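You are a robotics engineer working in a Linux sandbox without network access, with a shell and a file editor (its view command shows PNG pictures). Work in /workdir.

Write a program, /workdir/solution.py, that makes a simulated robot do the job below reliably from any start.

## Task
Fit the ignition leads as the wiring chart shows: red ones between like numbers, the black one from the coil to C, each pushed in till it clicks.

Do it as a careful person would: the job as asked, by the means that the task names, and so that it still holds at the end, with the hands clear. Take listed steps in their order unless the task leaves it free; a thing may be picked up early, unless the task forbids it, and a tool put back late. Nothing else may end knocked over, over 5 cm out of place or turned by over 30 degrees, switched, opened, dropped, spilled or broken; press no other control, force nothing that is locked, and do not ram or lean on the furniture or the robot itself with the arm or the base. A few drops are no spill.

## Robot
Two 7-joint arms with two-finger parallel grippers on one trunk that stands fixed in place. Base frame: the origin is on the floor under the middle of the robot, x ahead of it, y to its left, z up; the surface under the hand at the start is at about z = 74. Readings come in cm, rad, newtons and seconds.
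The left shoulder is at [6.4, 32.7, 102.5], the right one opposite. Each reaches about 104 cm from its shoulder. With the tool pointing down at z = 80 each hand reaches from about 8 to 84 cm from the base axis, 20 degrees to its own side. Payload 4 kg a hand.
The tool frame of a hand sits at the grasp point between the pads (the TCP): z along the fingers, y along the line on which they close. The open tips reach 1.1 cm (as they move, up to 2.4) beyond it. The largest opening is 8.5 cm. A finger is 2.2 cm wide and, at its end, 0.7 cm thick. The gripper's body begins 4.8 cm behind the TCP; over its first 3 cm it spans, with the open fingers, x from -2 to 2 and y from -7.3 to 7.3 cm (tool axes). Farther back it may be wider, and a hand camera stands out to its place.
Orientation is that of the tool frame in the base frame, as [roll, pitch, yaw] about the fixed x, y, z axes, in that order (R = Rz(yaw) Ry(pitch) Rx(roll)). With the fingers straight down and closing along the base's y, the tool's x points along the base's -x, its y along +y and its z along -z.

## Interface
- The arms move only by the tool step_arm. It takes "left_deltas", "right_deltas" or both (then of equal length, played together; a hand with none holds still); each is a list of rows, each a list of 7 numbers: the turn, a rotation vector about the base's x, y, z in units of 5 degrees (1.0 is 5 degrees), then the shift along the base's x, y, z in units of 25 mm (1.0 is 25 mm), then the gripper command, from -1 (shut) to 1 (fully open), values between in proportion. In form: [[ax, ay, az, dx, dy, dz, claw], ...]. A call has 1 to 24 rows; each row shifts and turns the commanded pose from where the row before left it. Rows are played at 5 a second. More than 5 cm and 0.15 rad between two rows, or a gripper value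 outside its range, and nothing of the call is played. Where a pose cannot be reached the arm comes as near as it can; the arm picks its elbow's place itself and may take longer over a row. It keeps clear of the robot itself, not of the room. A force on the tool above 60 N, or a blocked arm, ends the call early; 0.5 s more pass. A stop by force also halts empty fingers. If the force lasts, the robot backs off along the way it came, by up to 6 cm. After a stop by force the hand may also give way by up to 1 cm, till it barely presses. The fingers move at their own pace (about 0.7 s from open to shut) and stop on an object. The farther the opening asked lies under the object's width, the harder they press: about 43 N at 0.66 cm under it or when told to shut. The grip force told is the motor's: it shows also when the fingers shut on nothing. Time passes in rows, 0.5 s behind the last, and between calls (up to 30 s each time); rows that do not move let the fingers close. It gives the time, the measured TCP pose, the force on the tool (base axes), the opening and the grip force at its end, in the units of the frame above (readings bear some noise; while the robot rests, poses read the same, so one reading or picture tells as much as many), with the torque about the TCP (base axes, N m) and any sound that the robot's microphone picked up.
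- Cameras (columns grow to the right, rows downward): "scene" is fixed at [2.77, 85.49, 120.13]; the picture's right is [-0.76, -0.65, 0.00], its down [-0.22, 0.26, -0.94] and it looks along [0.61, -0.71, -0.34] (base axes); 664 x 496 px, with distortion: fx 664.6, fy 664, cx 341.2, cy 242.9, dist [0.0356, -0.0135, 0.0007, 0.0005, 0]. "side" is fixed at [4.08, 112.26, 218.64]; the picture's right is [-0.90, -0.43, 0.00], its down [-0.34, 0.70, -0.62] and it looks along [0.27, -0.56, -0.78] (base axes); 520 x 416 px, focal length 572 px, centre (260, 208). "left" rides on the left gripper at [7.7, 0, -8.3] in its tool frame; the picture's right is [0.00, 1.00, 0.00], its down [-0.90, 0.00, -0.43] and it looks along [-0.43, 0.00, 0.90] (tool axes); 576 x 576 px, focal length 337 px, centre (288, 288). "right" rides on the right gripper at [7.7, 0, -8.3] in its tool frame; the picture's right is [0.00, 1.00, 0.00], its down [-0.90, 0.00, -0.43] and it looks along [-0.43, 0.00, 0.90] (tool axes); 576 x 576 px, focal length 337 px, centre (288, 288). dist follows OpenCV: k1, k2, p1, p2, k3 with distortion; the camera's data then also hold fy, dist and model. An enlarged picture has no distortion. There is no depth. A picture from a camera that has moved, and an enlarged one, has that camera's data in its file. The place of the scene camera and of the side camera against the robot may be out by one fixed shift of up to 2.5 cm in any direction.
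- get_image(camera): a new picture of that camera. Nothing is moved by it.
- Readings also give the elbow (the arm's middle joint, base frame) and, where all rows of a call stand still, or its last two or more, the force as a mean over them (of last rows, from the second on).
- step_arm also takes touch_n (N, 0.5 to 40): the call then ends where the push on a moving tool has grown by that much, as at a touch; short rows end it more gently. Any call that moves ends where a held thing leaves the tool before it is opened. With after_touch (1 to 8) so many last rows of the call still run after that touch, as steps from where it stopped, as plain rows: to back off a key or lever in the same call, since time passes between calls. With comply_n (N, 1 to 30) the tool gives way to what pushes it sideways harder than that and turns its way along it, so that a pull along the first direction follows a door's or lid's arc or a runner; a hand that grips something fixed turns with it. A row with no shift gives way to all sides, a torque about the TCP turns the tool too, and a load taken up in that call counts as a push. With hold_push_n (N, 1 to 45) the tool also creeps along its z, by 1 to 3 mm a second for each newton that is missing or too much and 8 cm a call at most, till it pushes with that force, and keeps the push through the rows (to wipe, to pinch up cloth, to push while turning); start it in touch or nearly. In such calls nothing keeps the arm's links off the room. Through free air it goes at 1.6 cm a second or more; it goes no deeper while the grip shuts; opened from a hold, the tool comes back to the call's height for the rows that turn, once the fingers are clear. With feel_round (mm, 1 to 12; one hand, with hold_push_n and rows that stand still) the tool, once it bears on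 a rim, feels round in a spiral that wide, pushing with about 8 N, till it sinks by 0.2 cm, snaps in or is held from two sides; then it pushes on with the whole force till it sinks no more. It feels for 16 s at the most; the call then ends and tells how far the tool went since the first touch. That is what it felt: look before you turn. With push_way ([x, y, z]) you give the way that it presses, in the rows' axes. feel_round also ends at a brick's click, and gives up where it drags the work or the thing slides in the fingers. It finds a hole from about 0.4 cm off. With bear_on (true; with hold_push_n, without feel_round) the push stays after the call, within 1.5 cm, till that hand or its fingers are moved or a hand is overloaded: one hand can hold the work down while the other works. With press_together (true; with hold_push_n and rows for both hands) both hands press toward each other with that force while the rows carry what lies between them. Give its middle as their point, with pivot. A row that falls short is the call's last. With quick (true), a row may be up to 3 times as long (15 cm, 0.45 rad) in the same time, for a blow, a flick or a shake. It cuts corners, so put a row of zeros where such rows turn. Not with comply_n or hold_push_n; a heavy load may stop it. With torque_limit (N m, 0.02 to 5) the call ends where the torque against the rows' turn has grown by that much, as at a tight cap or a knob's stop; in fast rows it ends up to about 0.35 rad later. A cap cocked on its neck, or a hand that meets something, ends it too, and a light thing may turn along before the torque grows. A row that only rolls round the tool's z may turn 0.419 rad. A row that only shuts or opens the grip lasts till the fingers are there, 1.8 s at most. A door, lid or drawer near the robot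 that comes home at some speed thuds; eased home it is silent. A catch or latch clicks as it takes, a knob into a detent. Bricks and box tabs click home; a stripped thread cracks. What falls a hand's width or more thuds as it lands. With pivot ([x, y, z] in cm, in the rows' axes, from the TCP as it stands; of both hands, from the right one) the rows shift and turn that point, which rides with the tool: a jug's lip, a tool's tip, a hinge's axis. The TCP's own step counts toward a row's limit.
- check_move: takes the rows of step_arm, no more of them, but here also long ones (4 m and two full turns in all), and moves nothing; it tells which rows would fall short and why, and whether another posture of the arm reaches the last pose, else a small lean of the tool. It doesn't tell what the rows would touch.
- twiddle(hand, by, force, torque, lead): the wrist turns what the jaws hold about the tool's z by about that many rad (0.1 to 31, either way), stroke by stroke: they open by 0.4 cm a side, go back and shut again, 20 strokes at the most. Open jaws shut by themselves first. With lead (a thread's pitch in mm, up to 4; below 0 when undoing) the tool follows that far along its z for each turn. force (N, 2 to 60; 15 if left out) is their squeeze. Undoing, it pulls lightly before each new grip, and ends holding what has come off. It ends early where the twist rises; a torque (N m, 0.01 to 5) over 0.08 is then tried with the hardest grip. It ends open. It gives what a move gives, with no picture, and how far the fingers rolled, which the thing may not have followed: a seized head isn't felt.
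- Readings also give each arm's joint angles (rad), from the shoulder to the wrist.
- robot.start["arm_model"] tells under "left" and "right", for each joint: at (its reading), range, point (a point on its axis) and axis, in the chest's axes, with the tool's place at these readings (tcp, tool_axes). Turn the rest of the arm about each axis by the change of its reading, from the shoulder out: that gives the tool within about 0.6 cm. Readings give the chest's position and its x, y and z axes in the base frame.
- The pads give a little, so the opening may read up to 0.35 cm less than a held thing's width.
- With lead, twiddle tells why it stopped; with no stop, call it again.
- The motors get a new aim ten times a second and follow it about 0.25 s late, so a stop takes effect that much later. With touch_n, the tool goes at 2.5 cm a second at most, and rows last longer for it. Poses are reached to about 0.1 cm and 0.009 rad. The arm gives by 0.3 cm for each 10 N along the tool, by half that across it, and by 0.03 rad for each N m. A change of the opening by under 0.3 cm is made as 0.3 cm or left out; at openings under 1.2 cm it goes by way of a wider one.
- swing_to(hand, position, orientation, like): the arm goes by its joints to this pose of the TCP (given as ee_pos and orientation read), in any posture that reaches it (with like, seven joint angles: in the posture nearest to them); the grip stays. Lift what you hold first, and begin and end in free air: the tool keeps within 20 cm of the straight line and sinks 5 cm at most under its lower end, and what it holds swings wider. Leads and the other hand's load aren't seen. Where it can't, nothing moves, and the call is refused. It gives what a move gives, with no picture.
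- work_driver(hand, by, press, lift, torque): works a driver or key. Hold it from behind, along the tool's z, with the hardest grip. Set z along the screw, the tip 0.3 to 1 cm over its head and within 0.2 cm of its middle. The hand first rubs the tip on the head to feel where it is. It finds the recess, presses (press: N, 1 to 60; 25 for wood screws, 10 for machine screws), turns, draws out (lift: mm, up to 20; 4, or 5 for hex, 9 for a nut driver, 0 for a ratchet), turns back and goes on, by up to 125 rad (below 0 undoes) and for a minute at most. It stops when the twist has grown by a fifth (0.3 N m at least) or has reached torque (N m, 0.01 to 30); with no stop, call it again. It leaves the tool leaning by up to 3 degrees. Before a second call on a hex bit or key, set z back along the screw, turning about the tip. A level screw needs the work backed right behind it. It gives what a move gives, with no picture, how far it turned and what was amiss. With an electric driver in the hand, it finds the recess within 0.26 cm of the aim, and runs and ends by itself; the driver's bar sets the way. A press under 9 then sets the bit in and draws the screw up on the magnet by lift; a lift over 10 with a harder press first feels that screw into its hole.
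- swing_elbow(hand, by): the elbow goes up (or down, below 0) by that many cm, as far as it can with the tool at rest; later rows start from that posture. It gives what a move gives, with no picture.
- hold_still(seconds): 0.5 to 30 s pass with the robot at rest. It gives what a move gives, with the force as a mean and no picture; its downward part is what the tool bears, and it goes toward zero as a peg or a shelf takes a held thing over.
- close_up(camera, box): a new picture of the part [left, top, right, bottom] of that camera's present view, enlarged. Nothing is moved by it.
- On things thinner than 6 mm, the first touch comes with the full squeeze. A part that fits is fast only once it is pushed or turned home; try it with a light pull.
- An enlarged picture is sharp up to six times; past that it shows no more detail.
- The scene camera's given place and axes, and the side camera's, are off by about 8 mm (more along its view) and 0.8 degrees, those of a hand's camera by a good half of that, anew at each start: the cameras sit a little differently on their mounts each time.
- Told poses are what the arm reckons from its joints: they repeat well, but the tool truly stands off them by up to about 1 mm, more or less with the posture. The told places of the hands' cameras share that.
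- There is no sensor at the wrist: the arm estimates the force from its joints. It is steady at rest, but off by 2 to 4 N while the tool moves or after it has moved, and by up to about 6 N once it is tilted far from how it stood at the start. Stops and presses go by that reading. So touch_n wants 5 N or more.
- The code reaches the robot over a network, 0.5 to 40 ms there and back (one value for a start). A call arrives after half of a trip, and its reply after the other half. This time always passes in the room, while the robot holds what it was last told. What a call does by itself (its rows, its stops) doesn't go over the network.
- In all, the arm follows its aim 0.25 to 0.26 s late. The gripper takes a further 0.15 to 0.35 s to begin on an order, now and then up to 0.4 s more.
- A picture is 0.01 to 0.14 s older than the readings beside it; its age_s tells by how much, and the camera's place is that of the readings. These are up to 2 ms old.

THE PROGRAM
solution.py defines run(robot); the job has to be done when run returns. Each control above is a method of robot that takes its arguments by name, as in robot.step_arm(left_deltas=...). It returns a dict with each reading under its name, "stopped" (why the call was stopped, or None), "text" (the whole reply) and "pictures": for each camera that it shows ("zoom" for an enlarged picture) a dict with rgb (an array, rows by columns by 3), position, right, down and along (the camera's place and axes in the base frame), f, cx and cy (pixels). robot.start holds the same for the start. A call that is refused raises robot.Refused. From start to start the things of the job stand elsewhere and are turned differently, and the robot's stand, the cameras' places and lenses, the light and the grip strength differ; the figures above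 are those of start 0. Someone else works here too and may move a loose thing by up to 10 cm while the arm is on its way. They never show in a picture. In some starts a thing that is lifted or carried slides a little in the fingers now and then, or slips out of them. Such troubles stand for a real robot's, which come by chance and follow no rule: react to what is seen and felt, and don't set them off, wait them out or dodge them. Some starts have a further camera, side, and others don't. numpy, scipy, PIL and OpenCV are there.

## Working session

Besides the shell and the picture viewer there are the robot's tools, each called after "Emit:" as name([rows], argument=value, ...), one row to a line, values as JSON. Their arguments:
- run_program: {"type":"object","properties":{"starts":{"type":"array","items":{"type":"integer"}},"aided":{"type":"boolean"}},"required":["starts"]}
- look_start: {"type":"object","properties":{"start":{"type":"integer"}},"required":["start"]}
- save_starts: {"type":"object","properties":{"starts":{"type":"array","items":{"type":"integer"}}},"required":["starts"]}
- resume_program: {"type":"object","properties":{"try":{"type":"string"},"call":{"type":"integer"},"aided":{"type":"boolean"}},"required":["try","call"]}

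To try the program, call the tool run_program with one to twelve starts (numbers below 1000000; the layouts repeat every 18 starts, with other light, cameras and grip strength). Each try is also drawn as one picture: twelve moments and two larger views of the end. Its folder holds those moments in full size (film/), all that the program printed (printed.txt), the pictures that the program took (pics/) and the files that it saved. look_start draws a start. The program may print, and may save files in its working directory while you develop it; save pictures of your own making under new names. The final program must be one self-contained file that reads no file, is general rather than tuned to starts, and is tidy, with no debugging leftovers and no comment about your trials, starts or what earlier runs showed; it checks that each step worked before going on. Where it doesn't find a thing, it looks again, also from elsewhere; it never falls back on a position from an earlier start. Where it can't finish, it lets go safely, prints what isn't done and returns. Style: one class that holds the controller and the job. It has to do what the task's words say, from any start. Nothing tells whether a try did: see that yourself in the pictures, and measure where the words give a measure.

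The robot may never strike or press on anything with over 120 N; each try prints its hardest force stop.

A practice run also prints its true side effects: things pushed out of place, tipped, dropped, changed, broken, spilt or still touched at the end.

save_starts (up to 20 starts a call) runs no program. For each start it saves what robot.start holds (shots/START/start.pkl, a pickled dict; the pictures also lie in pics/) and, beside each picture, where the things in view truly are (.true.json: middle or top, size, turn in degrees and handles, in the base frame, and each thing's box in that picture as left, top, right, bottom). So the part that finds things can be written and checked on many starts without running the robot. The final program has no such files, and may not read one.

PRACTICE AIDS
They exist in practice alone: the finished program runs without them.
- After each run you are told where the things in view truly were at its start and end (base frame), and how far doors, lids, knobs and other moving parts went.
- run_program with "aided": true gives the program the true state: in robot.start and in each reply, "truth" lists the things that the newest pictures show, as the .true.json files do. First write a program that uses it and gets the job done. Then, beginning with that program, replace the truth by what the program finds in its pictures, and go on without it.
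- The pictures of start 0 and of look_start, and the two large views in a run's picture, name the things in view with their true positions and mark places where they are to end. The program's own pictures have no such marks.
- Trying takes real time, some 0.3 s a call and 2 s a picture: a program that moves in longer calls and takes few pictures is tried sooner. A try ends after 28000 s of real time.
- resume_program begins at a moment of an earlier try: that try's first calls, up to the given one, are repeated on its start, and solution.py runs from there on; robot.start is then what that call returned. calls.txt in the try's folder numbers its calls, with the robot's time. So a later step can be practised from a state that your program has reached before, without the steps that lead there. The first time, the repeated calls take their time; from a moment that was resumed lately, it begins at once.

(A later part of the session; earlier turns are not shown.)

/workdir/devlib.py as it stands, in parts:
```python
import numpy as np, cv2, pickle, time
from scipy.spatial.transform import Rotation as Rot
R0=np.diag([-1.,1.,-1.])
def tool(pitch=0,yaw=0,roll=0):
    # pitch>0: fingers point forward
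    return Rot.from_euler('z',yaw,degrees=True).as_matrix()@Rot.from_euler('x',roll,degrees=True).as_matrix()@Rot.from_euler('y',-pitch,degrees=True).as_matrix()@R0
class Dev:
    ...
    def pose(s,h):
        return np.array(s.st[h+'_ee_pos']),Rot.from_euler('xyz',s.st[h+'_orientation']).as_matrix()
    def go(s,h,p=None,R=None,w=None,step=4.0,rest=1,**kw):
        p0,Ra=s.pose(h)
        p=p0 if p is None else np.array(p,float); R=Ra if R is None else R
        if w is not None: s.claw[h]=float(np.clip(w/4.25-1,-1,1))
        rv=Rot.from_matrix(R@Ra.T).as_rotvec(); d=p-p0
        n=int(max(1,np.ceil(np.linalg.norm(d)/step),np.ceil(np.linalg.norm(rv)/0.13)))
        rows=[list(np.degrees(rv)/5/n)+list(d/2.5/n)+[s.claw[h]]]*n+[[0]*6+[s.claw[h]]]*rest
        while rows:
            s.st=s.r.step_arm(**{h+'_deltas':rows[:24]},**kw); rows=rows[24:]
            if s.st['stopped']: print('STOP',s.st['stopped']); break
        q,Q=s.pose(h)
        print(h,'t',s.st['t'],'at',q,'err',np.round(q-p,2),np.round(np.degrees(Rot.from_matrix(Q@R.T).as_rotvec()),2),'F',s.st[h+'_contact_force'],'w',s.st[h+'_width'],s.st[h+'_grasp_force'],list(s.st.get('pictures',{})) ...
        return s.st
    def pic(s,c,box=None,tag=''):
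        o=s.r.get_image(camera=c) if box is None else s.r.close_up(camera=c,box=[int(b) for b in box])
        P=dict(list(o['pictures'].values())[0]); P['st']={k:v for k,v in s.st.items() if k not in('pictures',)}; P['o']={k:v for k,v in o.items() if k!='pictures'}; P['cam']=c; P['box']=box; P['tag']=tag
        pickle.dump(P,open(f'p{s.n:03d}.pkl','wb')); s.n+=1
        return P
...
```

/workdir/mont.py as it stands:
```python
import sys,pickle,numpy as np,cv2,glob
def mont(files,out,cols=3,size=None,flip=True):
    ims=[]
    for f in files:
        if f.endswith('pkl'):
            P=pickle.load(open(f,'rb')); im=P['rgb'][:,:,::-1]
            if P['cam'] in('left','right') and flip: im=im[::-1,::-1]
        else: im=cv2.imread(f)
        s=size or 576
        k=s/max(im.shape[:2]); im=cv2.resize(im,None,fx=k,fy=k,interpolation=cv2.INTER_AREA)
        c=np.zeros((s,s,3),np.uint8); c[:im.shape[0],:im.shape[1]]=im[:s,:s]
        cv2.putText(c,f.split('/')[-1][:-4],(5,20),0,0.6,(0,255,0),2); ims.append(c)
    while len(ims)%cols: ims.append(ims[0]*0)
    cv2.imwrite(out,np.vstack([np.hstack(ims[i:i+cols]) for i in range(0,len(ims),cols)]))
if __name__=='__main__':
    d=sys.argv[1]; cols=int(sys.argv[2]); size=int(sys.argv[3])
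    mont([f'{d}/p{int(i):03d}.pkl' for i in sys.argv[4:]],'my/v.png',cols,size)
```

View /workdir/my/v.png

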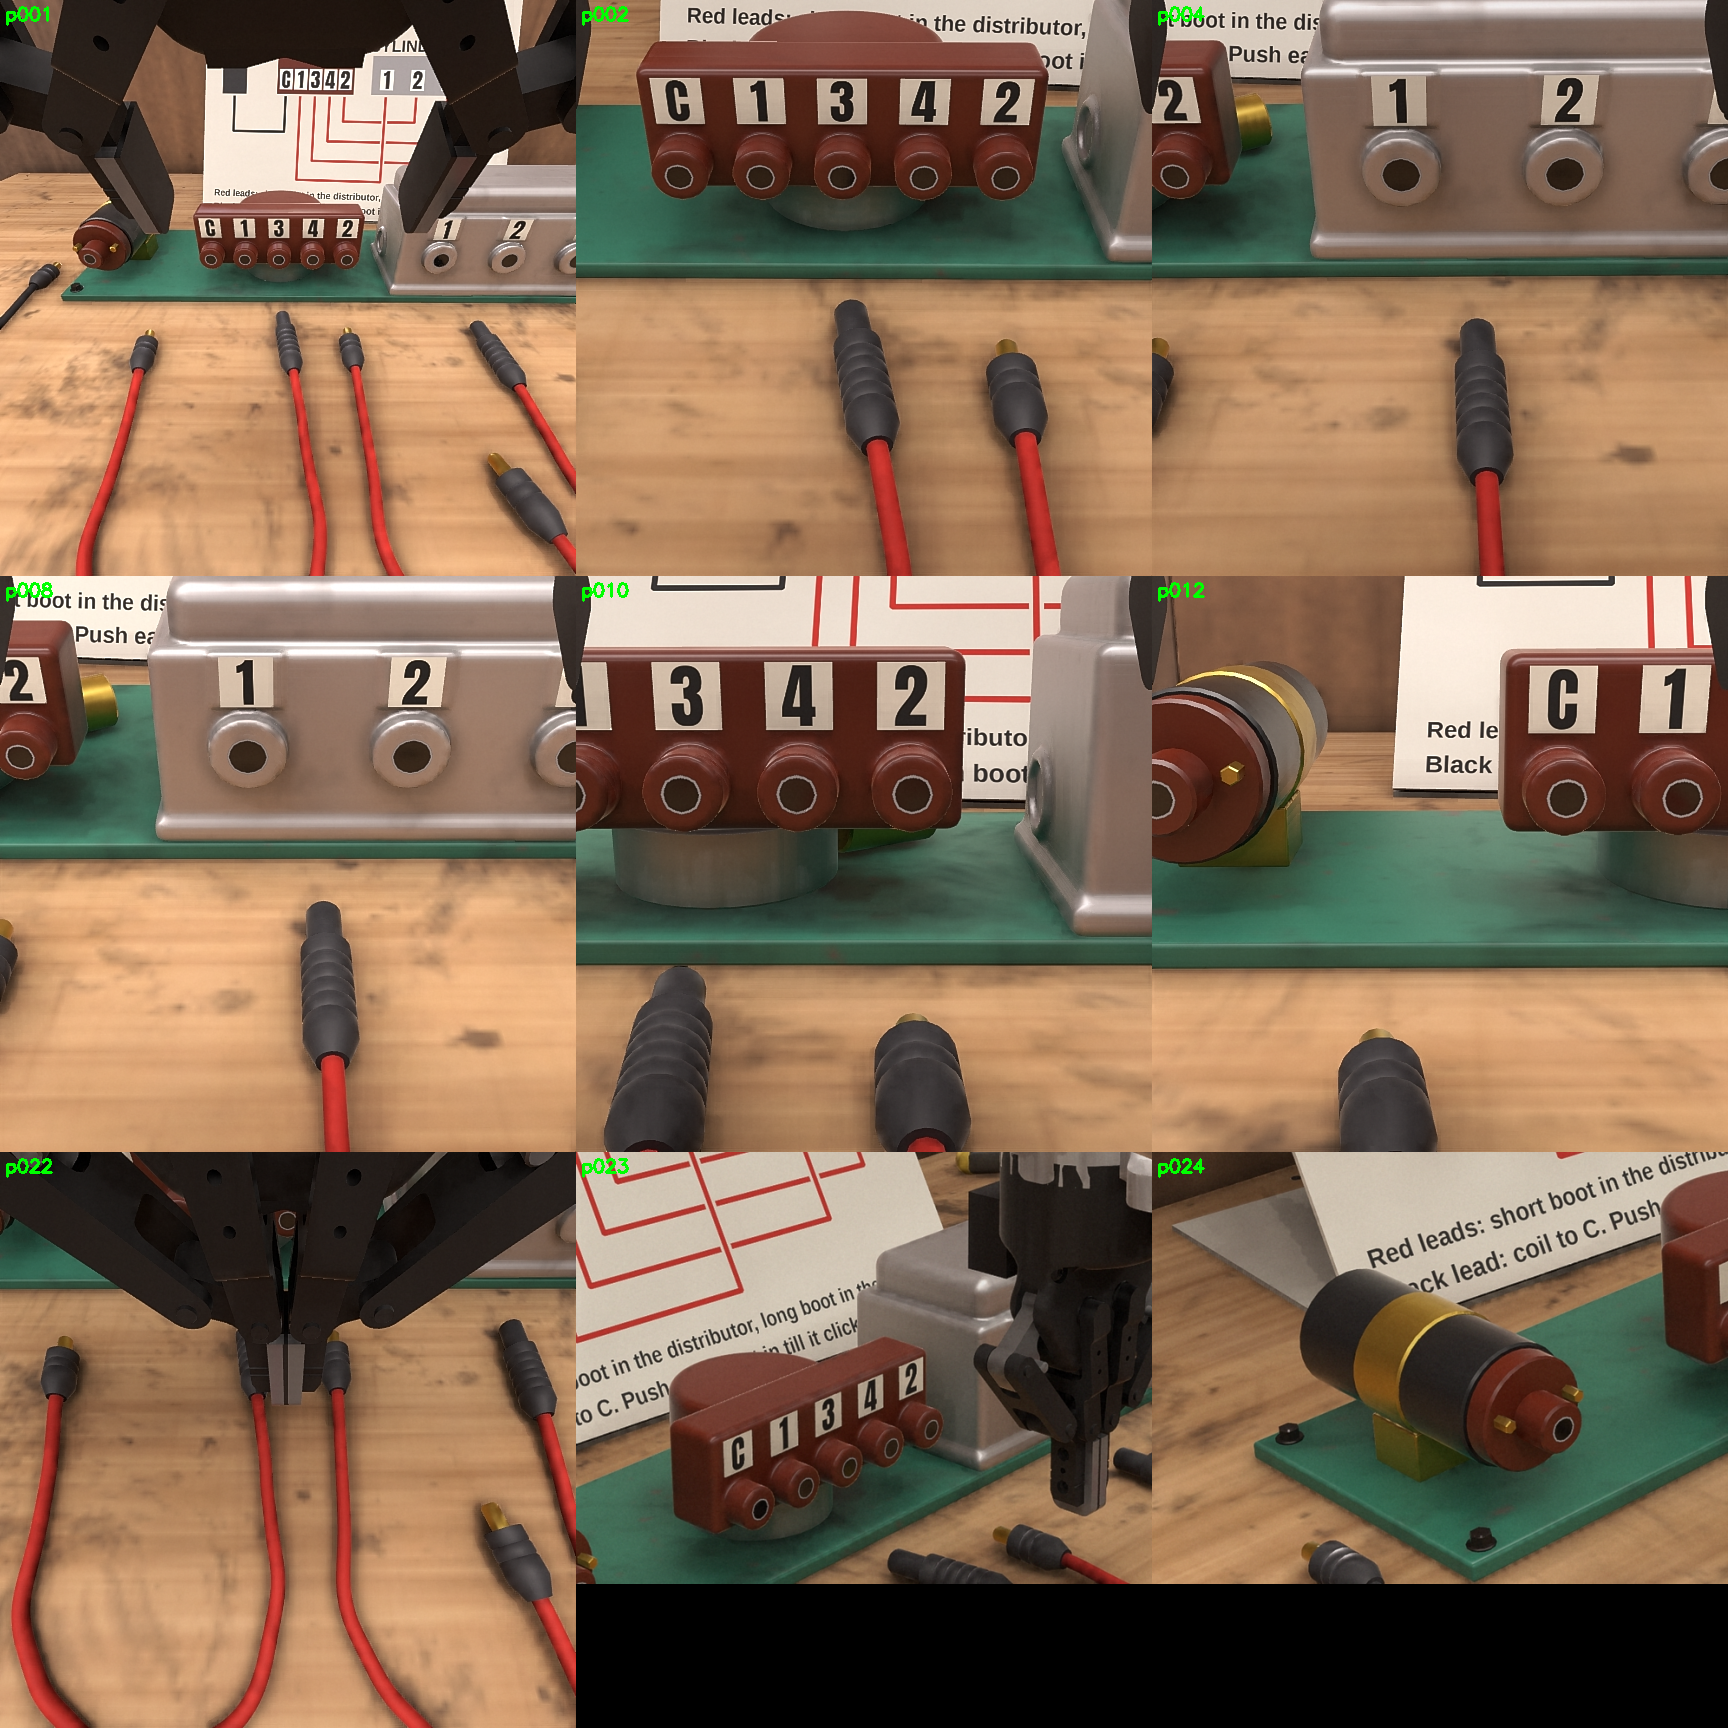

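```bash
cd /workdir; cat > tri.py <<'E'
import pickle,numpy as np
from devlib import *
L=lambda i:pickle.load(open(f'runs/002_start0/p{i:03d}.pkl','rb'))
for i in (5,7,15): print([l for l in L(i)['st']['text'].split('\n') if not l.startswith(('right','chest'))])
print(L(2)['o'], {k:v for k,v in L(2).items() if k not in('rgb','st','o')},L(2)['rgb'].shape)
def ray(P,u,v):
    u=576-u;v=576-v
    d=P['along']+P['right']*(u-P['cx'])/P['f']+P['down']*(v-P['cy'])/P['f']; return P['position'],d/np.linalg.norm(d)
def tri(obs):
    A=np.zeros((3,3));b=np.zeros(3)
    for i,u,v in obs:
        P=L(i);k=P['rgb'].shape[0]/576
        P['f']/=k;P['cx']/=k;P['cy']/=k
        o,d=ray(P,u,v);M=np.eye(3)-np.outer(d,d);A+=M;b+=M@o
    return np.linalg.solve(A,b).round(2)
print('C',tri([(2,679-576,177),(12,1564-1152,798-576)]))
print('1',tri([(2,760-576,177),(12,1682-1152,798-576)]))
print('3',tri([(2,842-576,177),(10,681-576,794-576)]))
print('4',tri([(2,924-576,177),(10,796-576,794-576)]))
print('2',tri([(2,1005-576,177),(10,912-576,794-576),(4,1173-1152,175)]))
print('h1',tri([(1,440,260),(4,1401-1152,175)]))
print('h2',tri([(1,509,260),(4,1565-1152,175)]))
print('coil',tri([(1,90,259),(12,1156-1152,801-576)]))
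for s in range(18):
    d=pickle.load(open(f'shots/{s}/start.pkl','rb')); print(s,d['left_joint angles'],d['right_joint angles'])
E
python3 tri.py
```

```text
['t: 8.7', 'left_ee_pos: [49.99, 5.1, 89.99]', 'left_orientation: [3.137, 0.522, 3.137]', 'left_contact_force: [1.1, 2.2, 0.7]', 'left_wrist_torque: [-0.27, 0.25, 0.03]', 'left_width: 8.53', 'left_grasp_force: 0.1', 'left_joint angles: [3.061, -1.045, 1.639, 1.967, 1.607, 1.47, 1.248]', 'left_elbow: [42.1, 34.71, 124.1]', 'left hand out of reach, approached as far as the arm can: row 1 (row 1: joint 1 at its end (1 is at the shoulder); short by 3.3 cm and 0.0 rad)', "left joints allow a turn about the tool's z of: [1.745, -4.189]"]
['t: 9.5', 'left_ee_pos: [50.15, 5.1, 90.0]', 'left_orientation: [-3.138, 0.527, 3.14]', 'left_contact_force: [1.0, 2.1, -0.1]', 'left_wrist_torque: [-0.34, 0.13, -0.03]', 'left_width: 8.53', 'left_grasp_force: 0.1', 'left_joint angles: [3.056, -1.047, 1.639, 1.972, 1.618, 1.466, 1.241]', 'left_elbow: [42.11, 34.91, 124.11]', 'left hand out of reach, approached as far as the arm can: row 1 (row 1: joint 1 at its end (1 is at the shoulder); short by 3.8 cm and 0.122 rad)', "left joints allow a turn about the tool's z of: [1.745, -4.189]"]
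['t: 17.7', 'left_ee_pos: [65.37, 20.19, 93.95]', 'left_orientation: [-3.136, -0.227, -3.133]', 'left_contact_force: [-0.1, 0.1, 0.5]', 'left_wrist_torque: [0.0, -0.08, 0.03]', 'left_width: 8.53', 'left_grasp_force: 0.0', 'left_joint angles: [3.056, -1.274, 1.546, 0.572, 1.297, 2.023, 2.576]', 'left_elbow: [45.99, 35.3, 115.38]', 'left hand out of reach, approached as far as the arm can: row 3 (row 3: joint 1, 6 at its end (1 is at the shoulder); short by 2.8 cm and 0.122 rad)', "left joints allow a turn about the tool's z of: [0.349, -5.585]"]
{'stopped': None, 'text': '2.40 times; it has an f, cx and cy of its own', '2.40 times; it has an f, cx and cy of its own': '', 'truth': [{'name': 'coil lead', 'centre': [59.3, 51.1, 74.4], 'corners': [[54.7, 54.2, 74.3], [54.9, 48.2, 74.3], [66.5, 45.5, 74.8], [66.6, 56.7, 74.8]], 'top_z': 74.8}, {'name': 'short black lead boot', 'centre': [68.5, 56.6, 74.8], 'size': [1.7, 1.7, 4.3], 'yaw': -90.0, 'tilt': 90, 'foot_top_z': [73.7, 75.9]}, {'name': 'short black lead boot', 'centre': [68.5, 45.4, 74.8], 'size': [1.7, 1.7, 4.3], 'yaw': -90.0, 'tilt': 90, 'foot_top_z': [73.7, 75.9]}, {'name': 'plug lead', 'centre': [46.7, 24.2, 74.4], 'corners': [[41.3, 27.3, 74.3], [40.8, 19.8, 74.3], [55.6, 19.6, 74.8], [55.6, 30.9, 74.8]], 'top_z': 74.8}, {'name': 'short red lead boot', 'centre': [57.5, 31.2, 74.8], 'size': [1.7, 1.7, 4.3], 'yaw': -82.0, 'tilt': 90, 'foot_top_z': [73.7, 75.9]}, {'name': 'long red lead boot', 'centre': [58.7, 20.0, 74.8], 'size': [1.7, 1.7, 6.6], 'yaw': -82.0, 'tilt': 90, 'foot_top_z': [73.7, 75.9]}, {'name': 'plug lead', 'centre': [46.2, 9.7, 74.4], 'corners': [[39.7, 6.2, 74.3], [54.3, 3.8, 74.8], [55.9, 15.0, 74.8], [41.3, 13.5, 74.3]], 'top_z': 74.8}, {'name': 'short red lead boot', 'centre': [57.9, 15.0, 74.8],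 'size': [1.7, 1.7, 4.3], 'yaw': -90.0, 'tilt': 90, 'foot_top_z': [73.7, 75.9]}, {'name': 'long red lead boot', 'centre': [57.4, 3.8, 74.8], 'size': [1.7, 1.7, 6.6], 'yaw': -90.0, 'tilt': 90, 'foot_top_z': [73.7, 75.9]}, {'name': 'plug lead', 'centre': [36.6, -0.3, 74.6], 'corners': [[31.2, 2.6, 74.6], [31.5, -5.5, 74.3], [45.6, -4.8, 74.8], [45.3, 7.1, 75.0]], 'top_z': 75.1}, {'name': 'short red lead boot', 'centre': [47.2, 7.6, 74.9], 'size': [1.7, 1.7, 4.3], 'yaw': -75.0, 'tilt': 85, 'foot_top_z': [73.6, 76.1]}, {'name': 'long red lead boot', 'centre': [48.6, -4.1, 74.8], 'size': [1.7, 1.7, 6.6], 'yaw': -79.0, 'tilt': 90, 'foot_top_z': [73.7, 75.9]}, {'name': 'plug lead', 'centre': [34.9, -19.0, 74.3], 'corners': [[28.5, -22.3, 74.1], [42.2, -25.9, 74.8], [45.3, -15.0, 74.8], [30.5, -14.6, 74.2]], 'top_z': 74.8}, {'name': 'short red lead boot', 'centre': [47.2, -15.2, 74.8], 'size': [1.7, 1.7, 4.3], 'yaw': -98.0, 'tilt': 90, 'foot_top_z': [73.7, 75.9]}, {'name': 'long red lead boot', 'centre': [45.3, -26.3, 74.8], 'size': [1.7, 1.7, 6.6], 'yaw': -98.0, 'tilt': 90, 'foot_top_z': [73.7, 75.9]}, {'name': 'wiring chart', 'centre': [93.1, 10.9, 87.3], 'size': [42.0, 19.3, 26.5], 'yaw': -95.0, 'tilt': 0, 'foot_top_z': [74.0, 100.5]}]} {'position': array([39.14, 20.01, 93.34]), 'right': array([-0.0031,  1.    , -0.0021]), 'down': array([0.5668, 0.0034, 0.8239]), 'along': array([ 0.8239,  0.0014, -0.5668]), 'f': 808.4, 'cx': 288.0, 'cy': 331.2, 'age_s': 0.022, 'cam': 'left', 'box': [168, 150, 408, 390], 'tag': ''} (576, 576, 3)
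C [64.88 26.89 78.73]
1 [64.82 23.9  78.75]
3 [64.63 20.78 78.83]
4 [64.53 17.85 78.88]
2 [64.78 14.88 78.78]
h1 [65.17  6.59 78.5 ]
h2 [65.06  0.57 78.55]
coil [64.65 37.31 78.8 ]
0 [2.276, -0.559, 1.335, 1.6, 0.548, 1.669, 2.222] [0.419, 0.382, -0.241, 1.176, 0.089, 1.59, 2.501]
1 [-0.66, 0.442, -1.51, 1.433, 0.443, 1.667, 2.346] [-0.101, 0.513, -0.724, 1.325, 0.339, 1.424, 2.534]
2 [0.286, 0.374, -0.396, 1.269, 0.141, 1.527, 2.477] [-0.759, 0.552, -1.452, 1.436, 0.548, 1.623, 2.501]
3 [-0.26, 0.515, -0.874, 1.414, 0.394, 1.393, 2.522] [-0.574, 0.456, -1.096, 1.503, 0.407, 1.429, 2.606]
4 [2.199, -0.642, 1.15, 1.604, 0.593, 1.791, 2.15] [0.272, 0.358, -0.396, 1.239, 0.134, 1.567, 2.496]
5 [-0.353, 0.401, -0.826, 1.407, 0.293, 1.459, 2.676] [0.105, 0.328, -0.552, 1.337, 0.171, 1.522, 2.501]
6 [-0.168, 0.349, -0.489, 1.534, 0.168, 1.3, 2.8] [-0.024, 0.274, -0.621, 1.333, 0.157, 1.583, 2.567]
7 [-0.028, 0.159, -0.429, 1.51, 0.066, 1.487, 2.738] [-0.061, 0.335, -0.71, 1.497, 0.22, 1.389, 2.482]
8 [-0.852, 0.565, -1.522, 1.497, 0.565, 1.607, 2.503] [0.291, 0.374, -0.4, 1.197, 0.143, 1.597, 2.48]
9 [0.499, 0.414, -0.169, 1.054, 0.068, 1.677, 2.494] [0.829, 0.44, 1.302, 1.625, -0.429, 1.407, -2.62]
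10 [0.124, 0.25, -0.41, 1.333, 0.099, 1.578, 2.62] [-0.403, 0.52, -1.049, 1.412, 0.449, 1.461, 2.508]
11 [-0.689, 0.56, -1.672, 1.506, 0.56, 1.681, 2.208] [0.0, 0.36, -0.672, 1.491, 0.223, 1.368, 2.456]
12 [0.157, 0.318, -0.443, 1.443, 0.136, 1.412, 2.538] [-0.377, 0.239, -0.929, 1.435, 0.192, 1.562, 2.601]
13 [0.524, 0.45, 0.923, 1.473, -0.36, 1.398, -2.728] [0.031, 0.323, -0.641, 1.283, 0.19, 1.595, 2.501]
14 [0.169, 0.326, -0.487, 1.223, 0.154, 1.625, 2.515] [-0.421, 0.529, -1.098, 1.382, 0.468, 1.506, 2.496]
15 [0.257, 0.62, -0.466, 1.084, 0.265, 1.492, 2.475] [2.176, -0.576, 1.243, 1.627, 0.545, 1.698, 2.227]
16 [0.41, 0.314, -0.452, 1.494, 0.141, 1.363, 2.271] [-0.857, 0.559, -1.494, 1.534, 0.559, 1.56, 2.512]
17 [0.03, 0.133, -0.325, 1.541, 0.042, 1.475, 2.786] [-0.265, 0.316, -0.923, 1.449, 0.251, 1.501, 2.492]
```

```bash
cd /workdir; cat > ba.py <<'E'
import pickle,numpy as np,cv2,glob,sys
from devlib import *
from scipy.optimize import least_squares
def axes(P): return np.stack([P['right'],P['down'],P['along']],1)
def corr(P,x):
    A=axes(P); u,_,vt=np.linalg.svd(A); A=u@vt
    return P['position']+A@x[:3],A@Rot.from_rotvec(x[3:6]).as_matrix()
def rays(P,uv,x):
    o,A=corr(P,x); f=P['f']*(1+(x[6] if len(x)>6 else 0))
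    d=np.c_[(uv[:,0]+.5-P['cx'])/f,(uv[:,1]+.5-P['cy'])/f,np.ones(len(uv))]@A.T
    return o,d/np.linalg.norm(d,axis=1)[:,None]
def calib(Ps,nf=6):
    sift=cv2.SIFT_create(1500,contrastThreshold=0.02); F=[sift.detectAndCompute(cv2.cvtColor(P['rgb'],cv2.COLOR_RGB2GRAY),None) for P in Ps]
    pairs=[]
    def epi(i,j,a,b,x):
        o1,d1=rays(Ps[i],a,x);o2,d2=rays(Ps[j],b,x); n=np.cross(d1,d2); nn=np.linalg.norm(n,axis=1)
        t1=np.einsum('ij,ij->i',np.cross(o2-o1,d2),n)/nn**2
        return (n@(o2-o1))/nn,o1+d1*t1[:,None],t1
    for i in range(len(Ps)):
        for j in range(i):
            if np.linalg.norm(Ps[i]['position']-Ps[j]['position'])<3: continue
            m=[a for a,b in cv2.BFMatcher().knnMatch(F[i][1],F[j][1],k=2) if a.distance<0.7*b.distance]
            if len(m)<8: continue
            a=np.array([F[i][0][k.queryIdx].pt for k in m])-.25;b=np.array([F[j][0][k.trainIdx].pt for k in m])-.25
            e,X,t=epi(i,j,a,b,np.zeros(6)); ok=(abs(e)<1)&(t>15)&(t<70)&(X[:,2]>72)
            if ok.sum()>8: pairs.append((i,j,a[ok],b[ok]))
    f=lambda x:np.concatenate([epi(*p,x)[0] for p in pairs]+[x[:3]*.02])
    r=least_squares(f,np.zeros(nf),loss='cauchy',f_scale=0.03,x_scale=[1,1,1,.02,.02,.02,.02][:nf])
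    X=np.concatenate([epi(*p,r.x)[1] for p in pairs]); z=X[:,2][abs(X[:,2]-74)<.7]
    print(len(pairs),len(r.fun),'med',np.median(abs(f(np.zeros(nf)))),np.median(abs(r.fun)),r.x[:3].round(3),np.degrees(r.x[3:6]).round(3),r.x[6:],'z',np.median(z),z.std())
    return r.x
if __name__=='__main__':
    Ps=[pickle.load(open(f,'rb')) for f in sorted(glob.glob(sys.argv[1]+'/p*.pkl'))]
    for h in('left','right'):
        Q=[P for P in Ps if P['cam']==h]
        if len(Q)>3: calib(Q,7); x=calib(Q); np.save(sys.argv[1]+f'/cal_{h}.npy',x)
E
python3 ba.py runs/002_start0; cat > tri.py <<'E'
from ba import *
x=np.load('runs/002_start0/cal_left.npy')
L=lambda i:pickle.load(open(f'runs/002_start0/p{i:03d}.pkl','rb'))
def tri(obs):
    A=np.zeros((3,3));b=np.zeros(3)
    for i,u,v in obs:
        o,d=rays(L(i),np.array([[575-u,575-v]]),x);d=d[0];M=np.eye(3)-np.outer(d,d);A+=M;b+=M@o
    return np.linalg.solve(A,b).round(2)
print('C',tri([(2,679-576,177),(12,1564-1152,798-576)]))
print('1',tri([(2,760-576,177),(12,1682-1152,798-576)]))
print('3',tri([(2,842-576,177),(10,681-576,794-576)]))
print('4',tri([(2,924-576,177),(10,796-576,794-576)]))
print('2',tri([(2,1005-576,177),(10,912-576,794-576),(4,1173-1152,175)]))
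print('h1',tri([(1,440,260),(4,1401-1152,175)]))
print('h2',tri([(1,509,260),(4,1565-1152,175)]))
print('coil',tri([(1,90,259),(12,1156-1152,801-576)]))
E
python3 tri.py;  python3 mont.py runs/002_start0 3 576 19 20 21 13 14 16
```

```text
96 3862 med 0.07265126582753438 0.028426586892159305 [-4.346  0.212 -0.69 ] [ 0.075 -0.135 -0.015] [-0.00326481] z 74.05523256512103 0.1313281909103402
96 3862 med 0.07265126582753438 0.028987789224445837 [-4.072  0.13  -0.761] [ 0.033 -0.157 -0.007] [] z 74.02986579292647 0.1320208932725728
C [64.6  22.74 78.99]
1 [64.48 19.71 79.05]
3 [64.52 16.7  79.04]
4 [64.49 13.69 79.06]
2 [64.42 10.72 79.11]
h1 [64.51  2.42 79.03]
h2 [64.38 -3.59 79.11]
coil [64.64 33.43 78.94]
```

View /workdir/my/v.png

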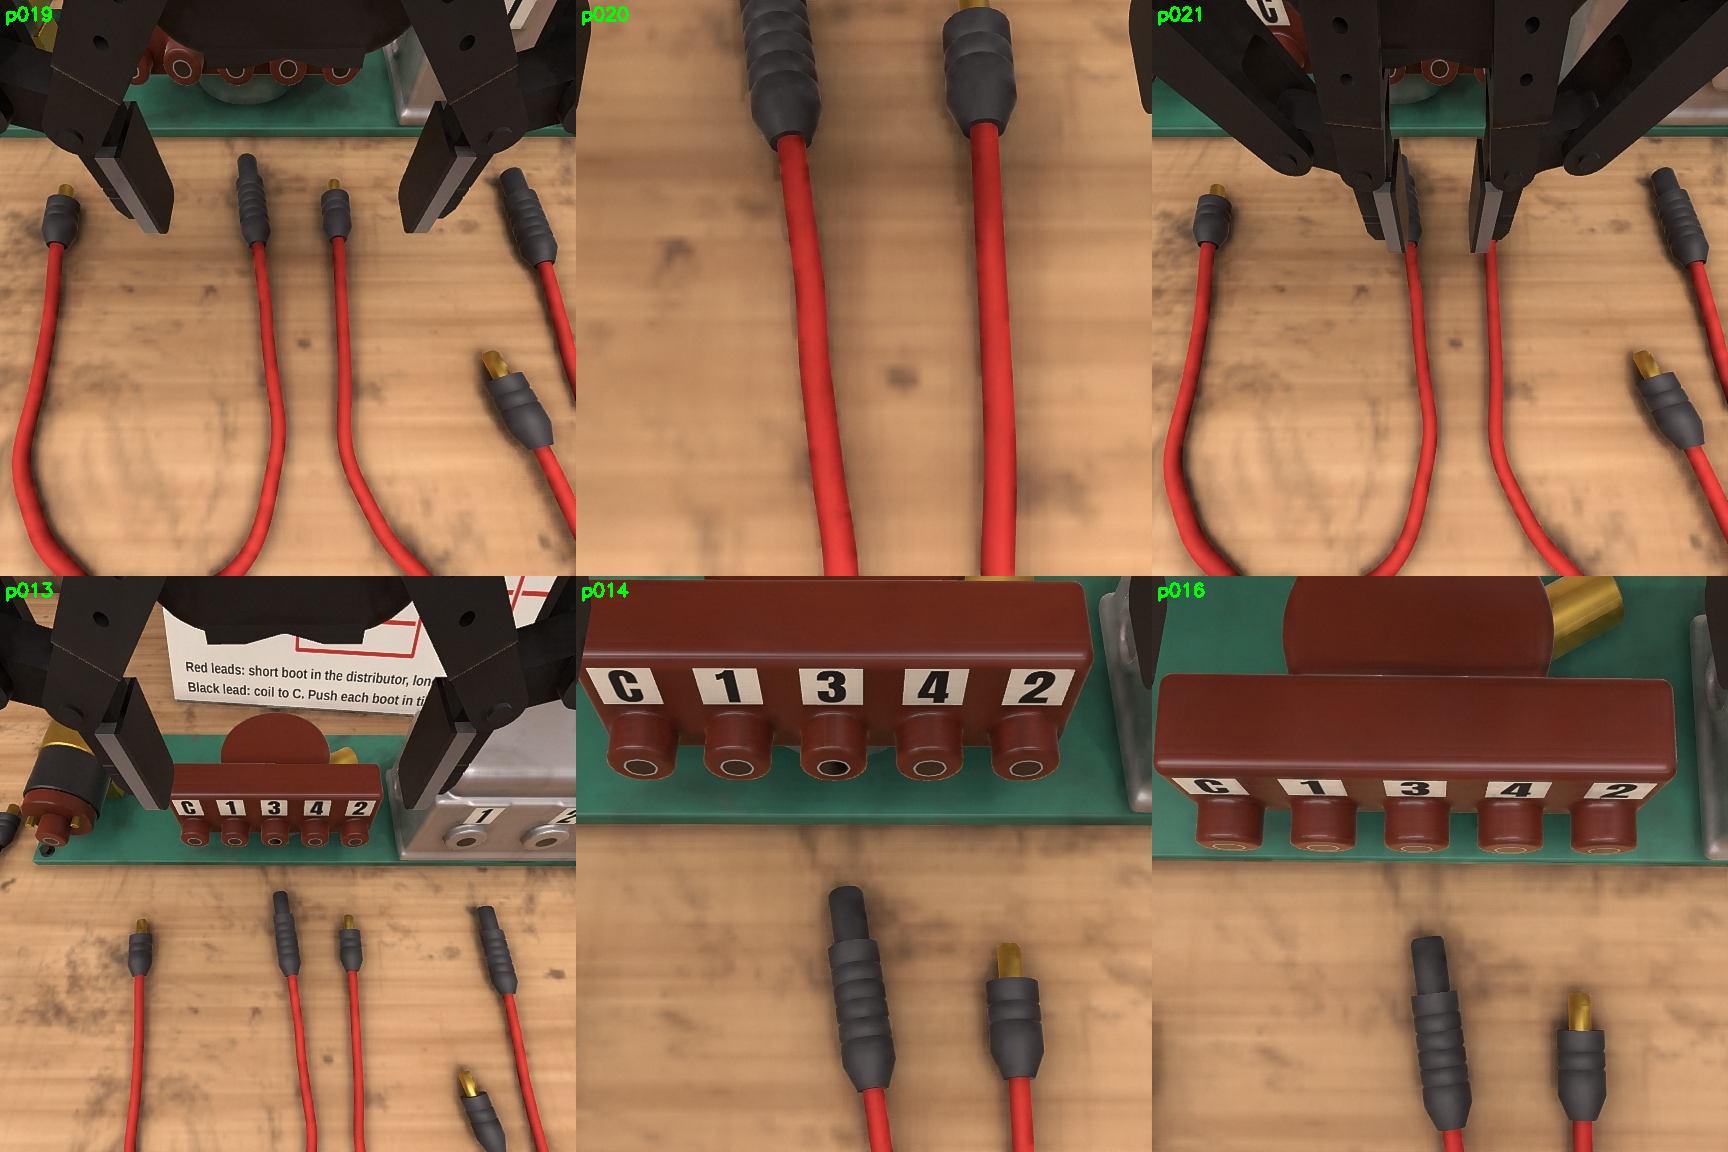

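```bash
cd /workdir; cat > kin.py <<'E'
from devlib import *
class Arm:
    def __init__(s,m,chest):
        s.at=np.array(m['at']); s.lim=np.array(m['range']); s.pt=np.array(m['point'])+chest
        s.ax=np.array(m['axis']); s.ax/=np.linalg.norm(s.ax,axis=1)[:,None]
        s.tcp=np.array(m['tcp'])+chest; s.R=Rot.from_matrix(np.array(m['tool_axes']).T).as_matrix()
    def fk(s,q):
        R=np.eye(3);t=np.zeros(3);P=[];A=[]
        Rs=Rot.from_rotvec(s.ax*(q-s.at)[:,None]).as_matrix()
        for i in range(7):
            P.append(R@s.pt[i]+t);A.append(R@s.ax[i])
            t=t+R@(s.pt[i]-Rs[i]@s.pt[i]);R=R@Rs[i]
        return R@s.tcp+t,R@s.R,np.array(P),np.array(A)
    def ik(s,p,R,q,it=40,pref=None):
        q=np.array(q,float); mid=s.lim.mean(1); half=(s.lim[:,1]-s.lim[:,0])/2
        for k in range(it):
            x,Q,P,A=s.fk(q); e=np.r_[(p-x)/30,Rot.from_matrix(R@Q.T).as_rotvec()]
            J=np.r_[np.cross(A,x-P).T/30,A.T]; Ji=J.T@np.linalg.inv(J@J.T+1e-3*np.eye(6))
            g=-0.3*((q-mid)/half)**9 if k<it-5 else 0*q
            if pref is not None and k<it-5: g=g+0.2*(pref-q)
            dq=Ji@e+(g-Ji@(J@g)); q=np.clip(q+dq*min(1,.4/abs(dq).max()),s.lim[:,0],s.lim[:,1])
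        return q,np.linalg.norm(e)
if __name__=='__main__':
    d=pickle.load(open('shots/0/start.pkl','rb'))
    np.set_printoptions(precision=2,suppress=True,linewidth=200)
    a=Arm(d['arm_model']['left'],np.array(d['chest position']))
    print(a.fk(np.array([2.735, -1.297, 1.611, 1.681, 1.302, 1.501, 1.885]))[:2])
    for name,q0 in(('A',[-.5,.9,-1.1,1.6,.8,1.2,2.3]),('B',[-.5,.9,-1.1,1.6,.8-np.pi,-1.2,2.3-np.pi])):
      print(name)
      for p,yaw,roll in[([68,57,75],0,0),([58,31,75],10,0),([35,33,75],-35,0),([35,33,75],35,0),([35,10,75],-45,0),([35,10,75],45,0),([50,-10,75],0,0),([50,-10,75],-40,0),([50,-10,75],40,0),([45,-25,75],0,0),([62,34,79],0,0),([62,10,79],0,0),([50,20,79],0,0),([50,20,79],0,-20),([50,20,79],0,20),([62,-12,79],0,0),([50,-28,79],0,0)]:
        q,e=a.ik(np.array(p,float),tool(15,yaw,roll),q0); print(p,yaw,roll,q,round(e,3),a.fk(q)[2][3])
E
python3 kin.py
```

```text
(array([52.95, 17.83, 81.98]), array([[-1.,  0.,  0.],
       [ 0.,  1., -0.],
       [-0., -0., -1.]]))
A
[68, 57, 75] 0 0 [-0.92  1.43 -1.37  1.26  1.46  1.18  2.81] 0.0 [ 30.36  66.72 108.86]
[58, 31, 75] 10 0 [-0.4   0.94 -0.75  1.86  1.33  0.66  1.78] 0.0 [ 36.8   46.87 127.56]
[35, 33, 75] -35 0 [-0.86  0.93 -0.97  2.53  2.01  0.59  1.94] 0.039 [ 27.17  58.89 128.01]
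[35, 33, 75] 35 0 [-0.27  0.76 -0.65  2.53  1.94  0.67  0.38] 0.051 [ 33.61  41.3  133.13]
[35, 10, 75] -45 0 [ 0.04  0.86 -0.85  2.36  1.85  0.58  1.52] 0.0 [ 37.71  32.44 130.14]
[35, 10, 75] 45 0 [ 0.5   0.79 -0.55  2.11  1.13  0.72  0.43] 0.0 [ 32.4   19.44 132.31]
[50, -10, 75] 0 0 [ 0.5   1.09 -0.74  1.4   1.13  0.96  1.52] 0.0 [ 38.97  15.99 122.34]
[50, -10, 75] -40 0 [ 0.29  1.16 -0.97  1.5   1.3   0.9   2.17] 0.0 [ 43.    22.83 119.78]
[50, -10, 75] 40 0 [ 0.63  1.13 -0.61  1.17  0.91  1.15  1.03] 0.0 [ 36.97  11.12 120.74]
[45, -25, 75] 0 0 [ 0.83  1.25 -0.74  0.92  1.04  1.17  1.6 ] 0.0 [ 33.52   4.19 116.05]
[62, 34, 79] 0 0 [-0.59  1.03 -1.01  1.7   1.26  0.86  2.2 ] 0.0 [ 35.18  53.61 124.72]
[62, 10, 79] 0 0 [-0.01  1.02 -0.86  1.51  1.15  0.92  1.89] 0.0 [ 41.65  34.15 124.8 ]
[50, 20, 79] 0 0 [-0.2   0.79 -0.81  2.04  1.31  0.65  1.62] 0.0 [ 34.82  39.59 132.42]
[50, 20, 79] 0 -20 [-0.49  0.83 -0.83  2.12  1.33  0.26  1.76] 0.0 [ 32.75  48.19 131.19]
[50, 20, 79] 0 20 [ 0.11  0.85 -0.71  1.9   1.24  1.03  1.6 ] 0.0 [ 37.35  30.34 130.42]
[62, -12, 79] 0 0 [ 0.48  1.22 -0.82  0.9   1.06  1.18  1.94] 0.0 [ 41.25  15.47 117.37]
[50, -28, 79] 0 0 [ 0.89  1.34 -0.76  0.5   0.99  1.35  1.86] 0.0 [ 32.11   1.61 112.7 ]
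B
[68, 57, 75] 0 0 [-0.87  1.28 -1.08  1.27 -1.95 -0.97 -0.27] 0.0 [ 31.17  64.24 115.18]
[58, 31, 75] 10 0 [-0.41  0.95 -0.77  1.86 -1.8  -0.67 -1.37] 0.0 [ 36.84  47.19 127.34]
[35, 33, 75] -35 0 [-0.85  0.92 -0.95  2.53 -1.12 -0.57 -1.21] 0.043 [ 27.21  58.42 128.45]
[35, 33, 75] 35 0 [-0.48  0.96 -1.01  2.53 -1.33 -0.99 -2.64] 0.037 [ 35.95  49.49 127.01]
[35, 10, 75] -45 0 [ 0.04  0.86 -0.85  2.36 -1.29 -0.58 -1.63] 0.0 [ 37.66  32.39 130.2 ]
[35, 10, 75] 45 0 [ 0.75  0.71 -0.18  2.12 -2.28 -0.51 -2.48] 0.0 [ 26.35  14.7  134.44]
[50, -10, 75] 0 0 [ 0.47  1.11 -0.8   1.4  -1.96 -1.   -1.64] 0.0 [ 39.79  16.63 121.49]
[50, -10, 75] -40 0 [ 0.29  1.15 -0.96  1.51 -1.85 -0.88 -0.97] 0.0 [ 42.82  22.68 120.06]
[50, -10, 75] 40 0 [ 0.59  1.16 -0.71  1.17 -2.14 -1.2  -2.15] 0.0 [ 38.25  12.08 119.62]
[45, -25, 75] 0 0 [ 0.8   1.28 -0.84  0.92 -2.01 -1.22 -1.57] 0.0 [ 34.54   4.69 114.98]
[62, 34, 79] 0 0 [-0.58  1.01 -0.98  1.71 -1.91 -0.83 -0.93] 0.0 [ 35.1   52.99 125.38]
[62, 10, 79] 0 0 [-0.03  1.04 -0.91  1.51 -1.95 -0.95 -1.27] 0.0 [ 42.06  34.81 124.1 ]
[50, 20, 79] 0 0 [-0.21  0.8  -0.82  2.05 -1.82 -0.67 -1.53] 0.0 [ 34.98  39.94 132.19]
[50, 20, 79] 0 -20 [-0.5   0.84 -0.84  2.12 -1.8  -0.27 -1.39] 0.0 [ 32.78  48.4  131.05]
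[50, 20, 79] 0 20 [ 0.09  0.86 -0.74  1.9  -1.89 -1.05 -1.55] 0.0 [ 37.66  30.77 130.11]
[62, -12, 79] 0 0 [ 0.46  1.25 -0.91  0.9  -2.   -1.22 -1.23] 0.0 [ 41.95  16.08 116.37]
[50, -28, 79] 0 0 [ 0.88  1.36 -0.88  0.5  -2.03 -1.38 -1.3 ] 0.0 [ 32.78   1.93 111.9 ]
```

```bash
cd /workdir; python3 - <<'E'
s=open('devlib.py').read()
s=s.replace(",list(s.st.get('pictures',{})))",",'T',s.st[h+'_wrist_torque'],s.extra())")
s=s.replace("    def pic(","""    def extra(s):
        return [l for l in s.st['text'].split('\\n') if not l.startswith(('left_','right_','chest','t:')) and 'joints allow' not in l]
    def truth(s):
        o=s.r.get_image(camera='scene'); return [t for t in o['truth'] if 'boot' in t['name']]
    def pic(""")
s=s.replace("import numpy as np, cv2, pickle, time","import numpy as np, cv2, pickle, time\nnp.set_printoptions(precision=2,suppress=True,linewidth=200)")
open('devlib.py','w').write(s)
E
cat devlib.py > solution.py; cat >> solution.py <<'E'
def run(robot):
    d=Dev(robot)
    d.st=robot.swing_to(hand='left',position=[50,30,100],orientation=[np.pi,0,np.pi],like=[-.5,.7,-1.1,1.6,.6,1.4,2.3]); print(d.st['text'])
    d.go('right',[45,-15,100],tool(0))
    c=np.array([57.5,31.2,74.85]); yaw=8; u=np.array([np.cos(np.radians(yaw)),np.sin(np.radians(yaw)),0])
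    g=c-0.6*u
    d.go('left',g+[0,0,8],tool(0,yaw),w=3.5,rest=3); d.pic('left')
    d.go('left',g+[0,0,2.5]); d.pic('left')
    d.go('left',g+[0,0,0.5],step=0.15,touch_n=6)
    z=d.pose('left')[0][2]
    d.go('left',[g[0],g[1],z+0.4],tool(0,yaw)); d.pic('left',[188,260,388,460])
    d.go('left',w=0,rest=3); d.pic('left',[188,260,388,460])
    print(d.truth()[2:4])
    d.go('left',[g[0],g[1],82],step=1.5); d.pic('left'); d.pic('left',[188,260,388,460]); d.pic('scene',[200,200,500,424])
    print(d.truth()[2:4])
    d.go('left',[g[0],g[1]+10,82],step=1.5);  d.pic('scene',[200,200,500,424])
    print(d.truth()[2:4])
    d.go('left',[g[0],g[1]+20,82],step=1.5);  d.pic('scene',[150,250,450,474])
    print(d.truth()[2:4])
    d.go('left',[g[0],g[1],92],step=1.5);  d.pic('scene',[200,200,500,424]);d.pic('left',[188,260,388,460])
    print(d.truth()[2:4])
    d.go('left',[60,23.8,z+.4+4.15],tool(0),step=1.5);d.go('left',[60,23.8,z+.4+4.15],tool(0),step=1.5);  d.pic('scene',[200,200,500,424]);d.pic('left',[188,260,388,460]); d.pic('left')
    print(d.truth()[2:4])
    d.go('left',[64,23.8,z+.4+4.15],step=.15,touch_n=8)
    d.pic('left',[188,260,388,460]); print(d.truth()[2:4])
E
```

```text
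(no output)
```

Emit:
run_program(starts=[0], aided=true)

```text
start 0: the program ran to its end; ended at 36 s after 36 calls; force stops 0; side effects: ig lead a is still touched; picture: runs/003_start0/film.png
truly, at the start (base frame, cm): coil lead middle [59.3, 51.1, 74.4]; short black lead boot middle [68.5, 56.6, 74.8], turned -90.0 degrees; short black lead boot middle [68.5, 45.4, 74.8], turned -90.0 degrees; plug lead middle [46.7, 24.2, 74.4]; short red lead boot middle [57.5, 31.2, 74.8], turned -82.0 degrees; long red lead boot middle [58.7, 20.0, 74.8], turned -82.0 degrees; plug lead middle [46.2, 9.7, 74.4]; short red lead boot middle [57.9, 15.0, 74.8], turned -90.0 degrees; long red lead boot middle [57.4, 3.8, 74.8], turned -90.0 degrees; plug lead middle [36.6, -0.3, 74.6]; short red lead boot middle [47.2, 7.6, 74.9], turned -75.0 degrees; long red lead boot middle [48.6, -4.1, 74.8], turned -79.0 degrees; plug lead middle [34.9, -19.0, 74.3]; short red lead boot middle [47.2, -15.2, 74.8], turned -98.0 degrees; long red lead boot middle [45.3, -26.3, 74.8], turned -98.0 degrees
truly, at the end (base frame, cm): coil lead middle [59.3, 51.1, 74.4]; short black lead boot middle [68.5, 56.6, 74.8], turned -90.0 degrees; short black lead boot middle [68.5, 45.4, 74.8], turned -90.0 degrees; plug lead middle [50.8, 21.0, 76.3]; short red lead boot middle [62.7, 23.8, 79.0], turned -90.0 degrees; long red lead boot middle [59.0, 25.0, 74.8], turned -39.0 degrees; plug lead middle [46.2, 9.7, 74.4]; short red lead boot middle [57.9, 15.0, 74.8], turned -90.0 degrees; long red lead boot middle [57.4, 3.8, 74.8], turned -90.0 degrees; plug lead middle [36.6, -0.3, 74.6]; short red lead boot middle [47.2, 7.6, 74.9], turned -75.0 degrees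; long red lead boot middle [48.6, -4.1, 74.8], turned -79.0 degrees; plug lead middle [34.9, -19.0, 74.3]; short red lead boot middle [47.2, -15.2, 74.8], turned -98.0 degrees; long red lead boot middle [45.3, -26.3, 74.8], turned -98.0 degrees; wiring chart middle [93.1, 10.9, 87.3], turned -95.0 degrees
[0. 0. 0.] F [0.2, 0.6, -1.0] w 1.57 42.7 T [-0.17, -0.1, 0.0] []
[{'name': 'short red lead boot', 'centre': [57.6, 41.3, 80.0], 'size': [1.7, 1.7, 4.3], 'yaw': -82.0, 'tilt': 90, 'foot_top_z': [78.9, 81.1]}, {'name': 'long red lead boot', 'centre': [58.8, 20.5, 74.8], 'size': [1.7, 1.7, 6.6], 'yaw': -113.0, 'tilt': 90, 'foot_top_z': [73.8, 75.8]}]
left t 24.6 at [56.83 51.12 82.06] err [-0.08  0.    0.06] [-0.17 -0.08  0.  ] F [-0.3, -0.1, -0.8] w 1.57 43.3 T [-0.04, -0.23, 0.04] []
[{'name': 'short red lead boot', 'centre': [57.4, 51.3, 80.1], 'size': [1.7, 1.7, 4.3], 'yaw': -82.0, 'tilt': 90, 'foot_top_z': [79.0, 81.2]}, {'name': 'long red lead boot', 'centre': [56.1, 27.8, 74.8], 'size': [1.7, 1.7, 6.6], 'yaw': -125.0, 'tilt': 90, 'foot_top_z': [73.8, 75.8]}]
left t 28.4 at [57.06 31.13 91.99] err [ 0.15  0.01 -0.01] [ 0.06 -0.05 -0.11] F [0.8, 2.5, -0.9] w 1.57 42.5 T [-0.39, 0.11, 0.01] []
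[{'name': 'short red lead boot', 'centre': [57.7, 31.3, 90.0], 'size': [1.7, 1.7, 4.3], 'yaw': -82.0, 'tilt': 90, 'foot_top_z': [88.9, 91.2]}, {'name': 'long red lead boot', 'centre': [56.5, 26.1, 75.0], 'size': [1.7, 1.7, 6.6], 'yaw': -76.0, 'tilt': 83, 'foot_top_z': [73.4, 76.6]}]
left t 31.3 at [59.93 23.82 80.84] err [-0.07  0.02 -0.03] [-0.09 -0.11 -0.09] F [-1.7, 3.2, -1.1] w 1.57 42.7 T [-0.5, -0.15, 0.02] []
left t 32.2 at [59.93 23.84 80.85] err [-0.07  0.04 -0.02] [-0.09 -0.11 -0.09] F [-1.7, 3.2, -1.1] w 1.57 42.5 T [-0.51, -0.14, 0.02] []
[{'name': 'short red lead boot', 'centre': [60.6, 23.9, 78.9], 'size': [1.7, 1.7, 4.3], 'yaw': -90.0, 'tilt': 90, 'foot_top_z': [77.8, 80.0]}, {'name': 'long red lead boot', 'centre': [57.4, 25.6, 74.8], 'size': [1.7, 1.7, 6.6], 'yaw': -39.0, 'tilt': 90, 'foot_top_z': [74.0, 75.7]}]
STOP stopped in row 17 (left hand): the force on the tool changed by as much as was asked; the commanded pose now lies on the row's line, as far along as the tool got
left t 36.3 at [62.01 23.78 80.91] err [-1.99 -0.02  0.04] [ 0.    0.34 -0.11] F [-3.4, 1.6, -0.4] w 1.57 42.9 T [-0.3, -0.42, 0.02] ["stopped in row 17 (left hand): the force on the tool changed by as much as was asked; the commanded pose now lies on the row's line, as far along as the tool got"]
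[{'name': 'short red lead boot', 'centre': [62.7, 23.8, 79.0], 'size': [1.7, 1.7, 4.3], 'yaw': -90.0, 'tilt': 90, 'foot_top_z': [77.9, 80.1]}, {'name': 'long red lead boot', 'centre': [59.0, 25.0, 74.8], 'size': [1.7, 1.7, 6.6], 'yaw': -39.0, 'tilt': 90, 'foot_top_z': [74.0, 75.7]}]
```

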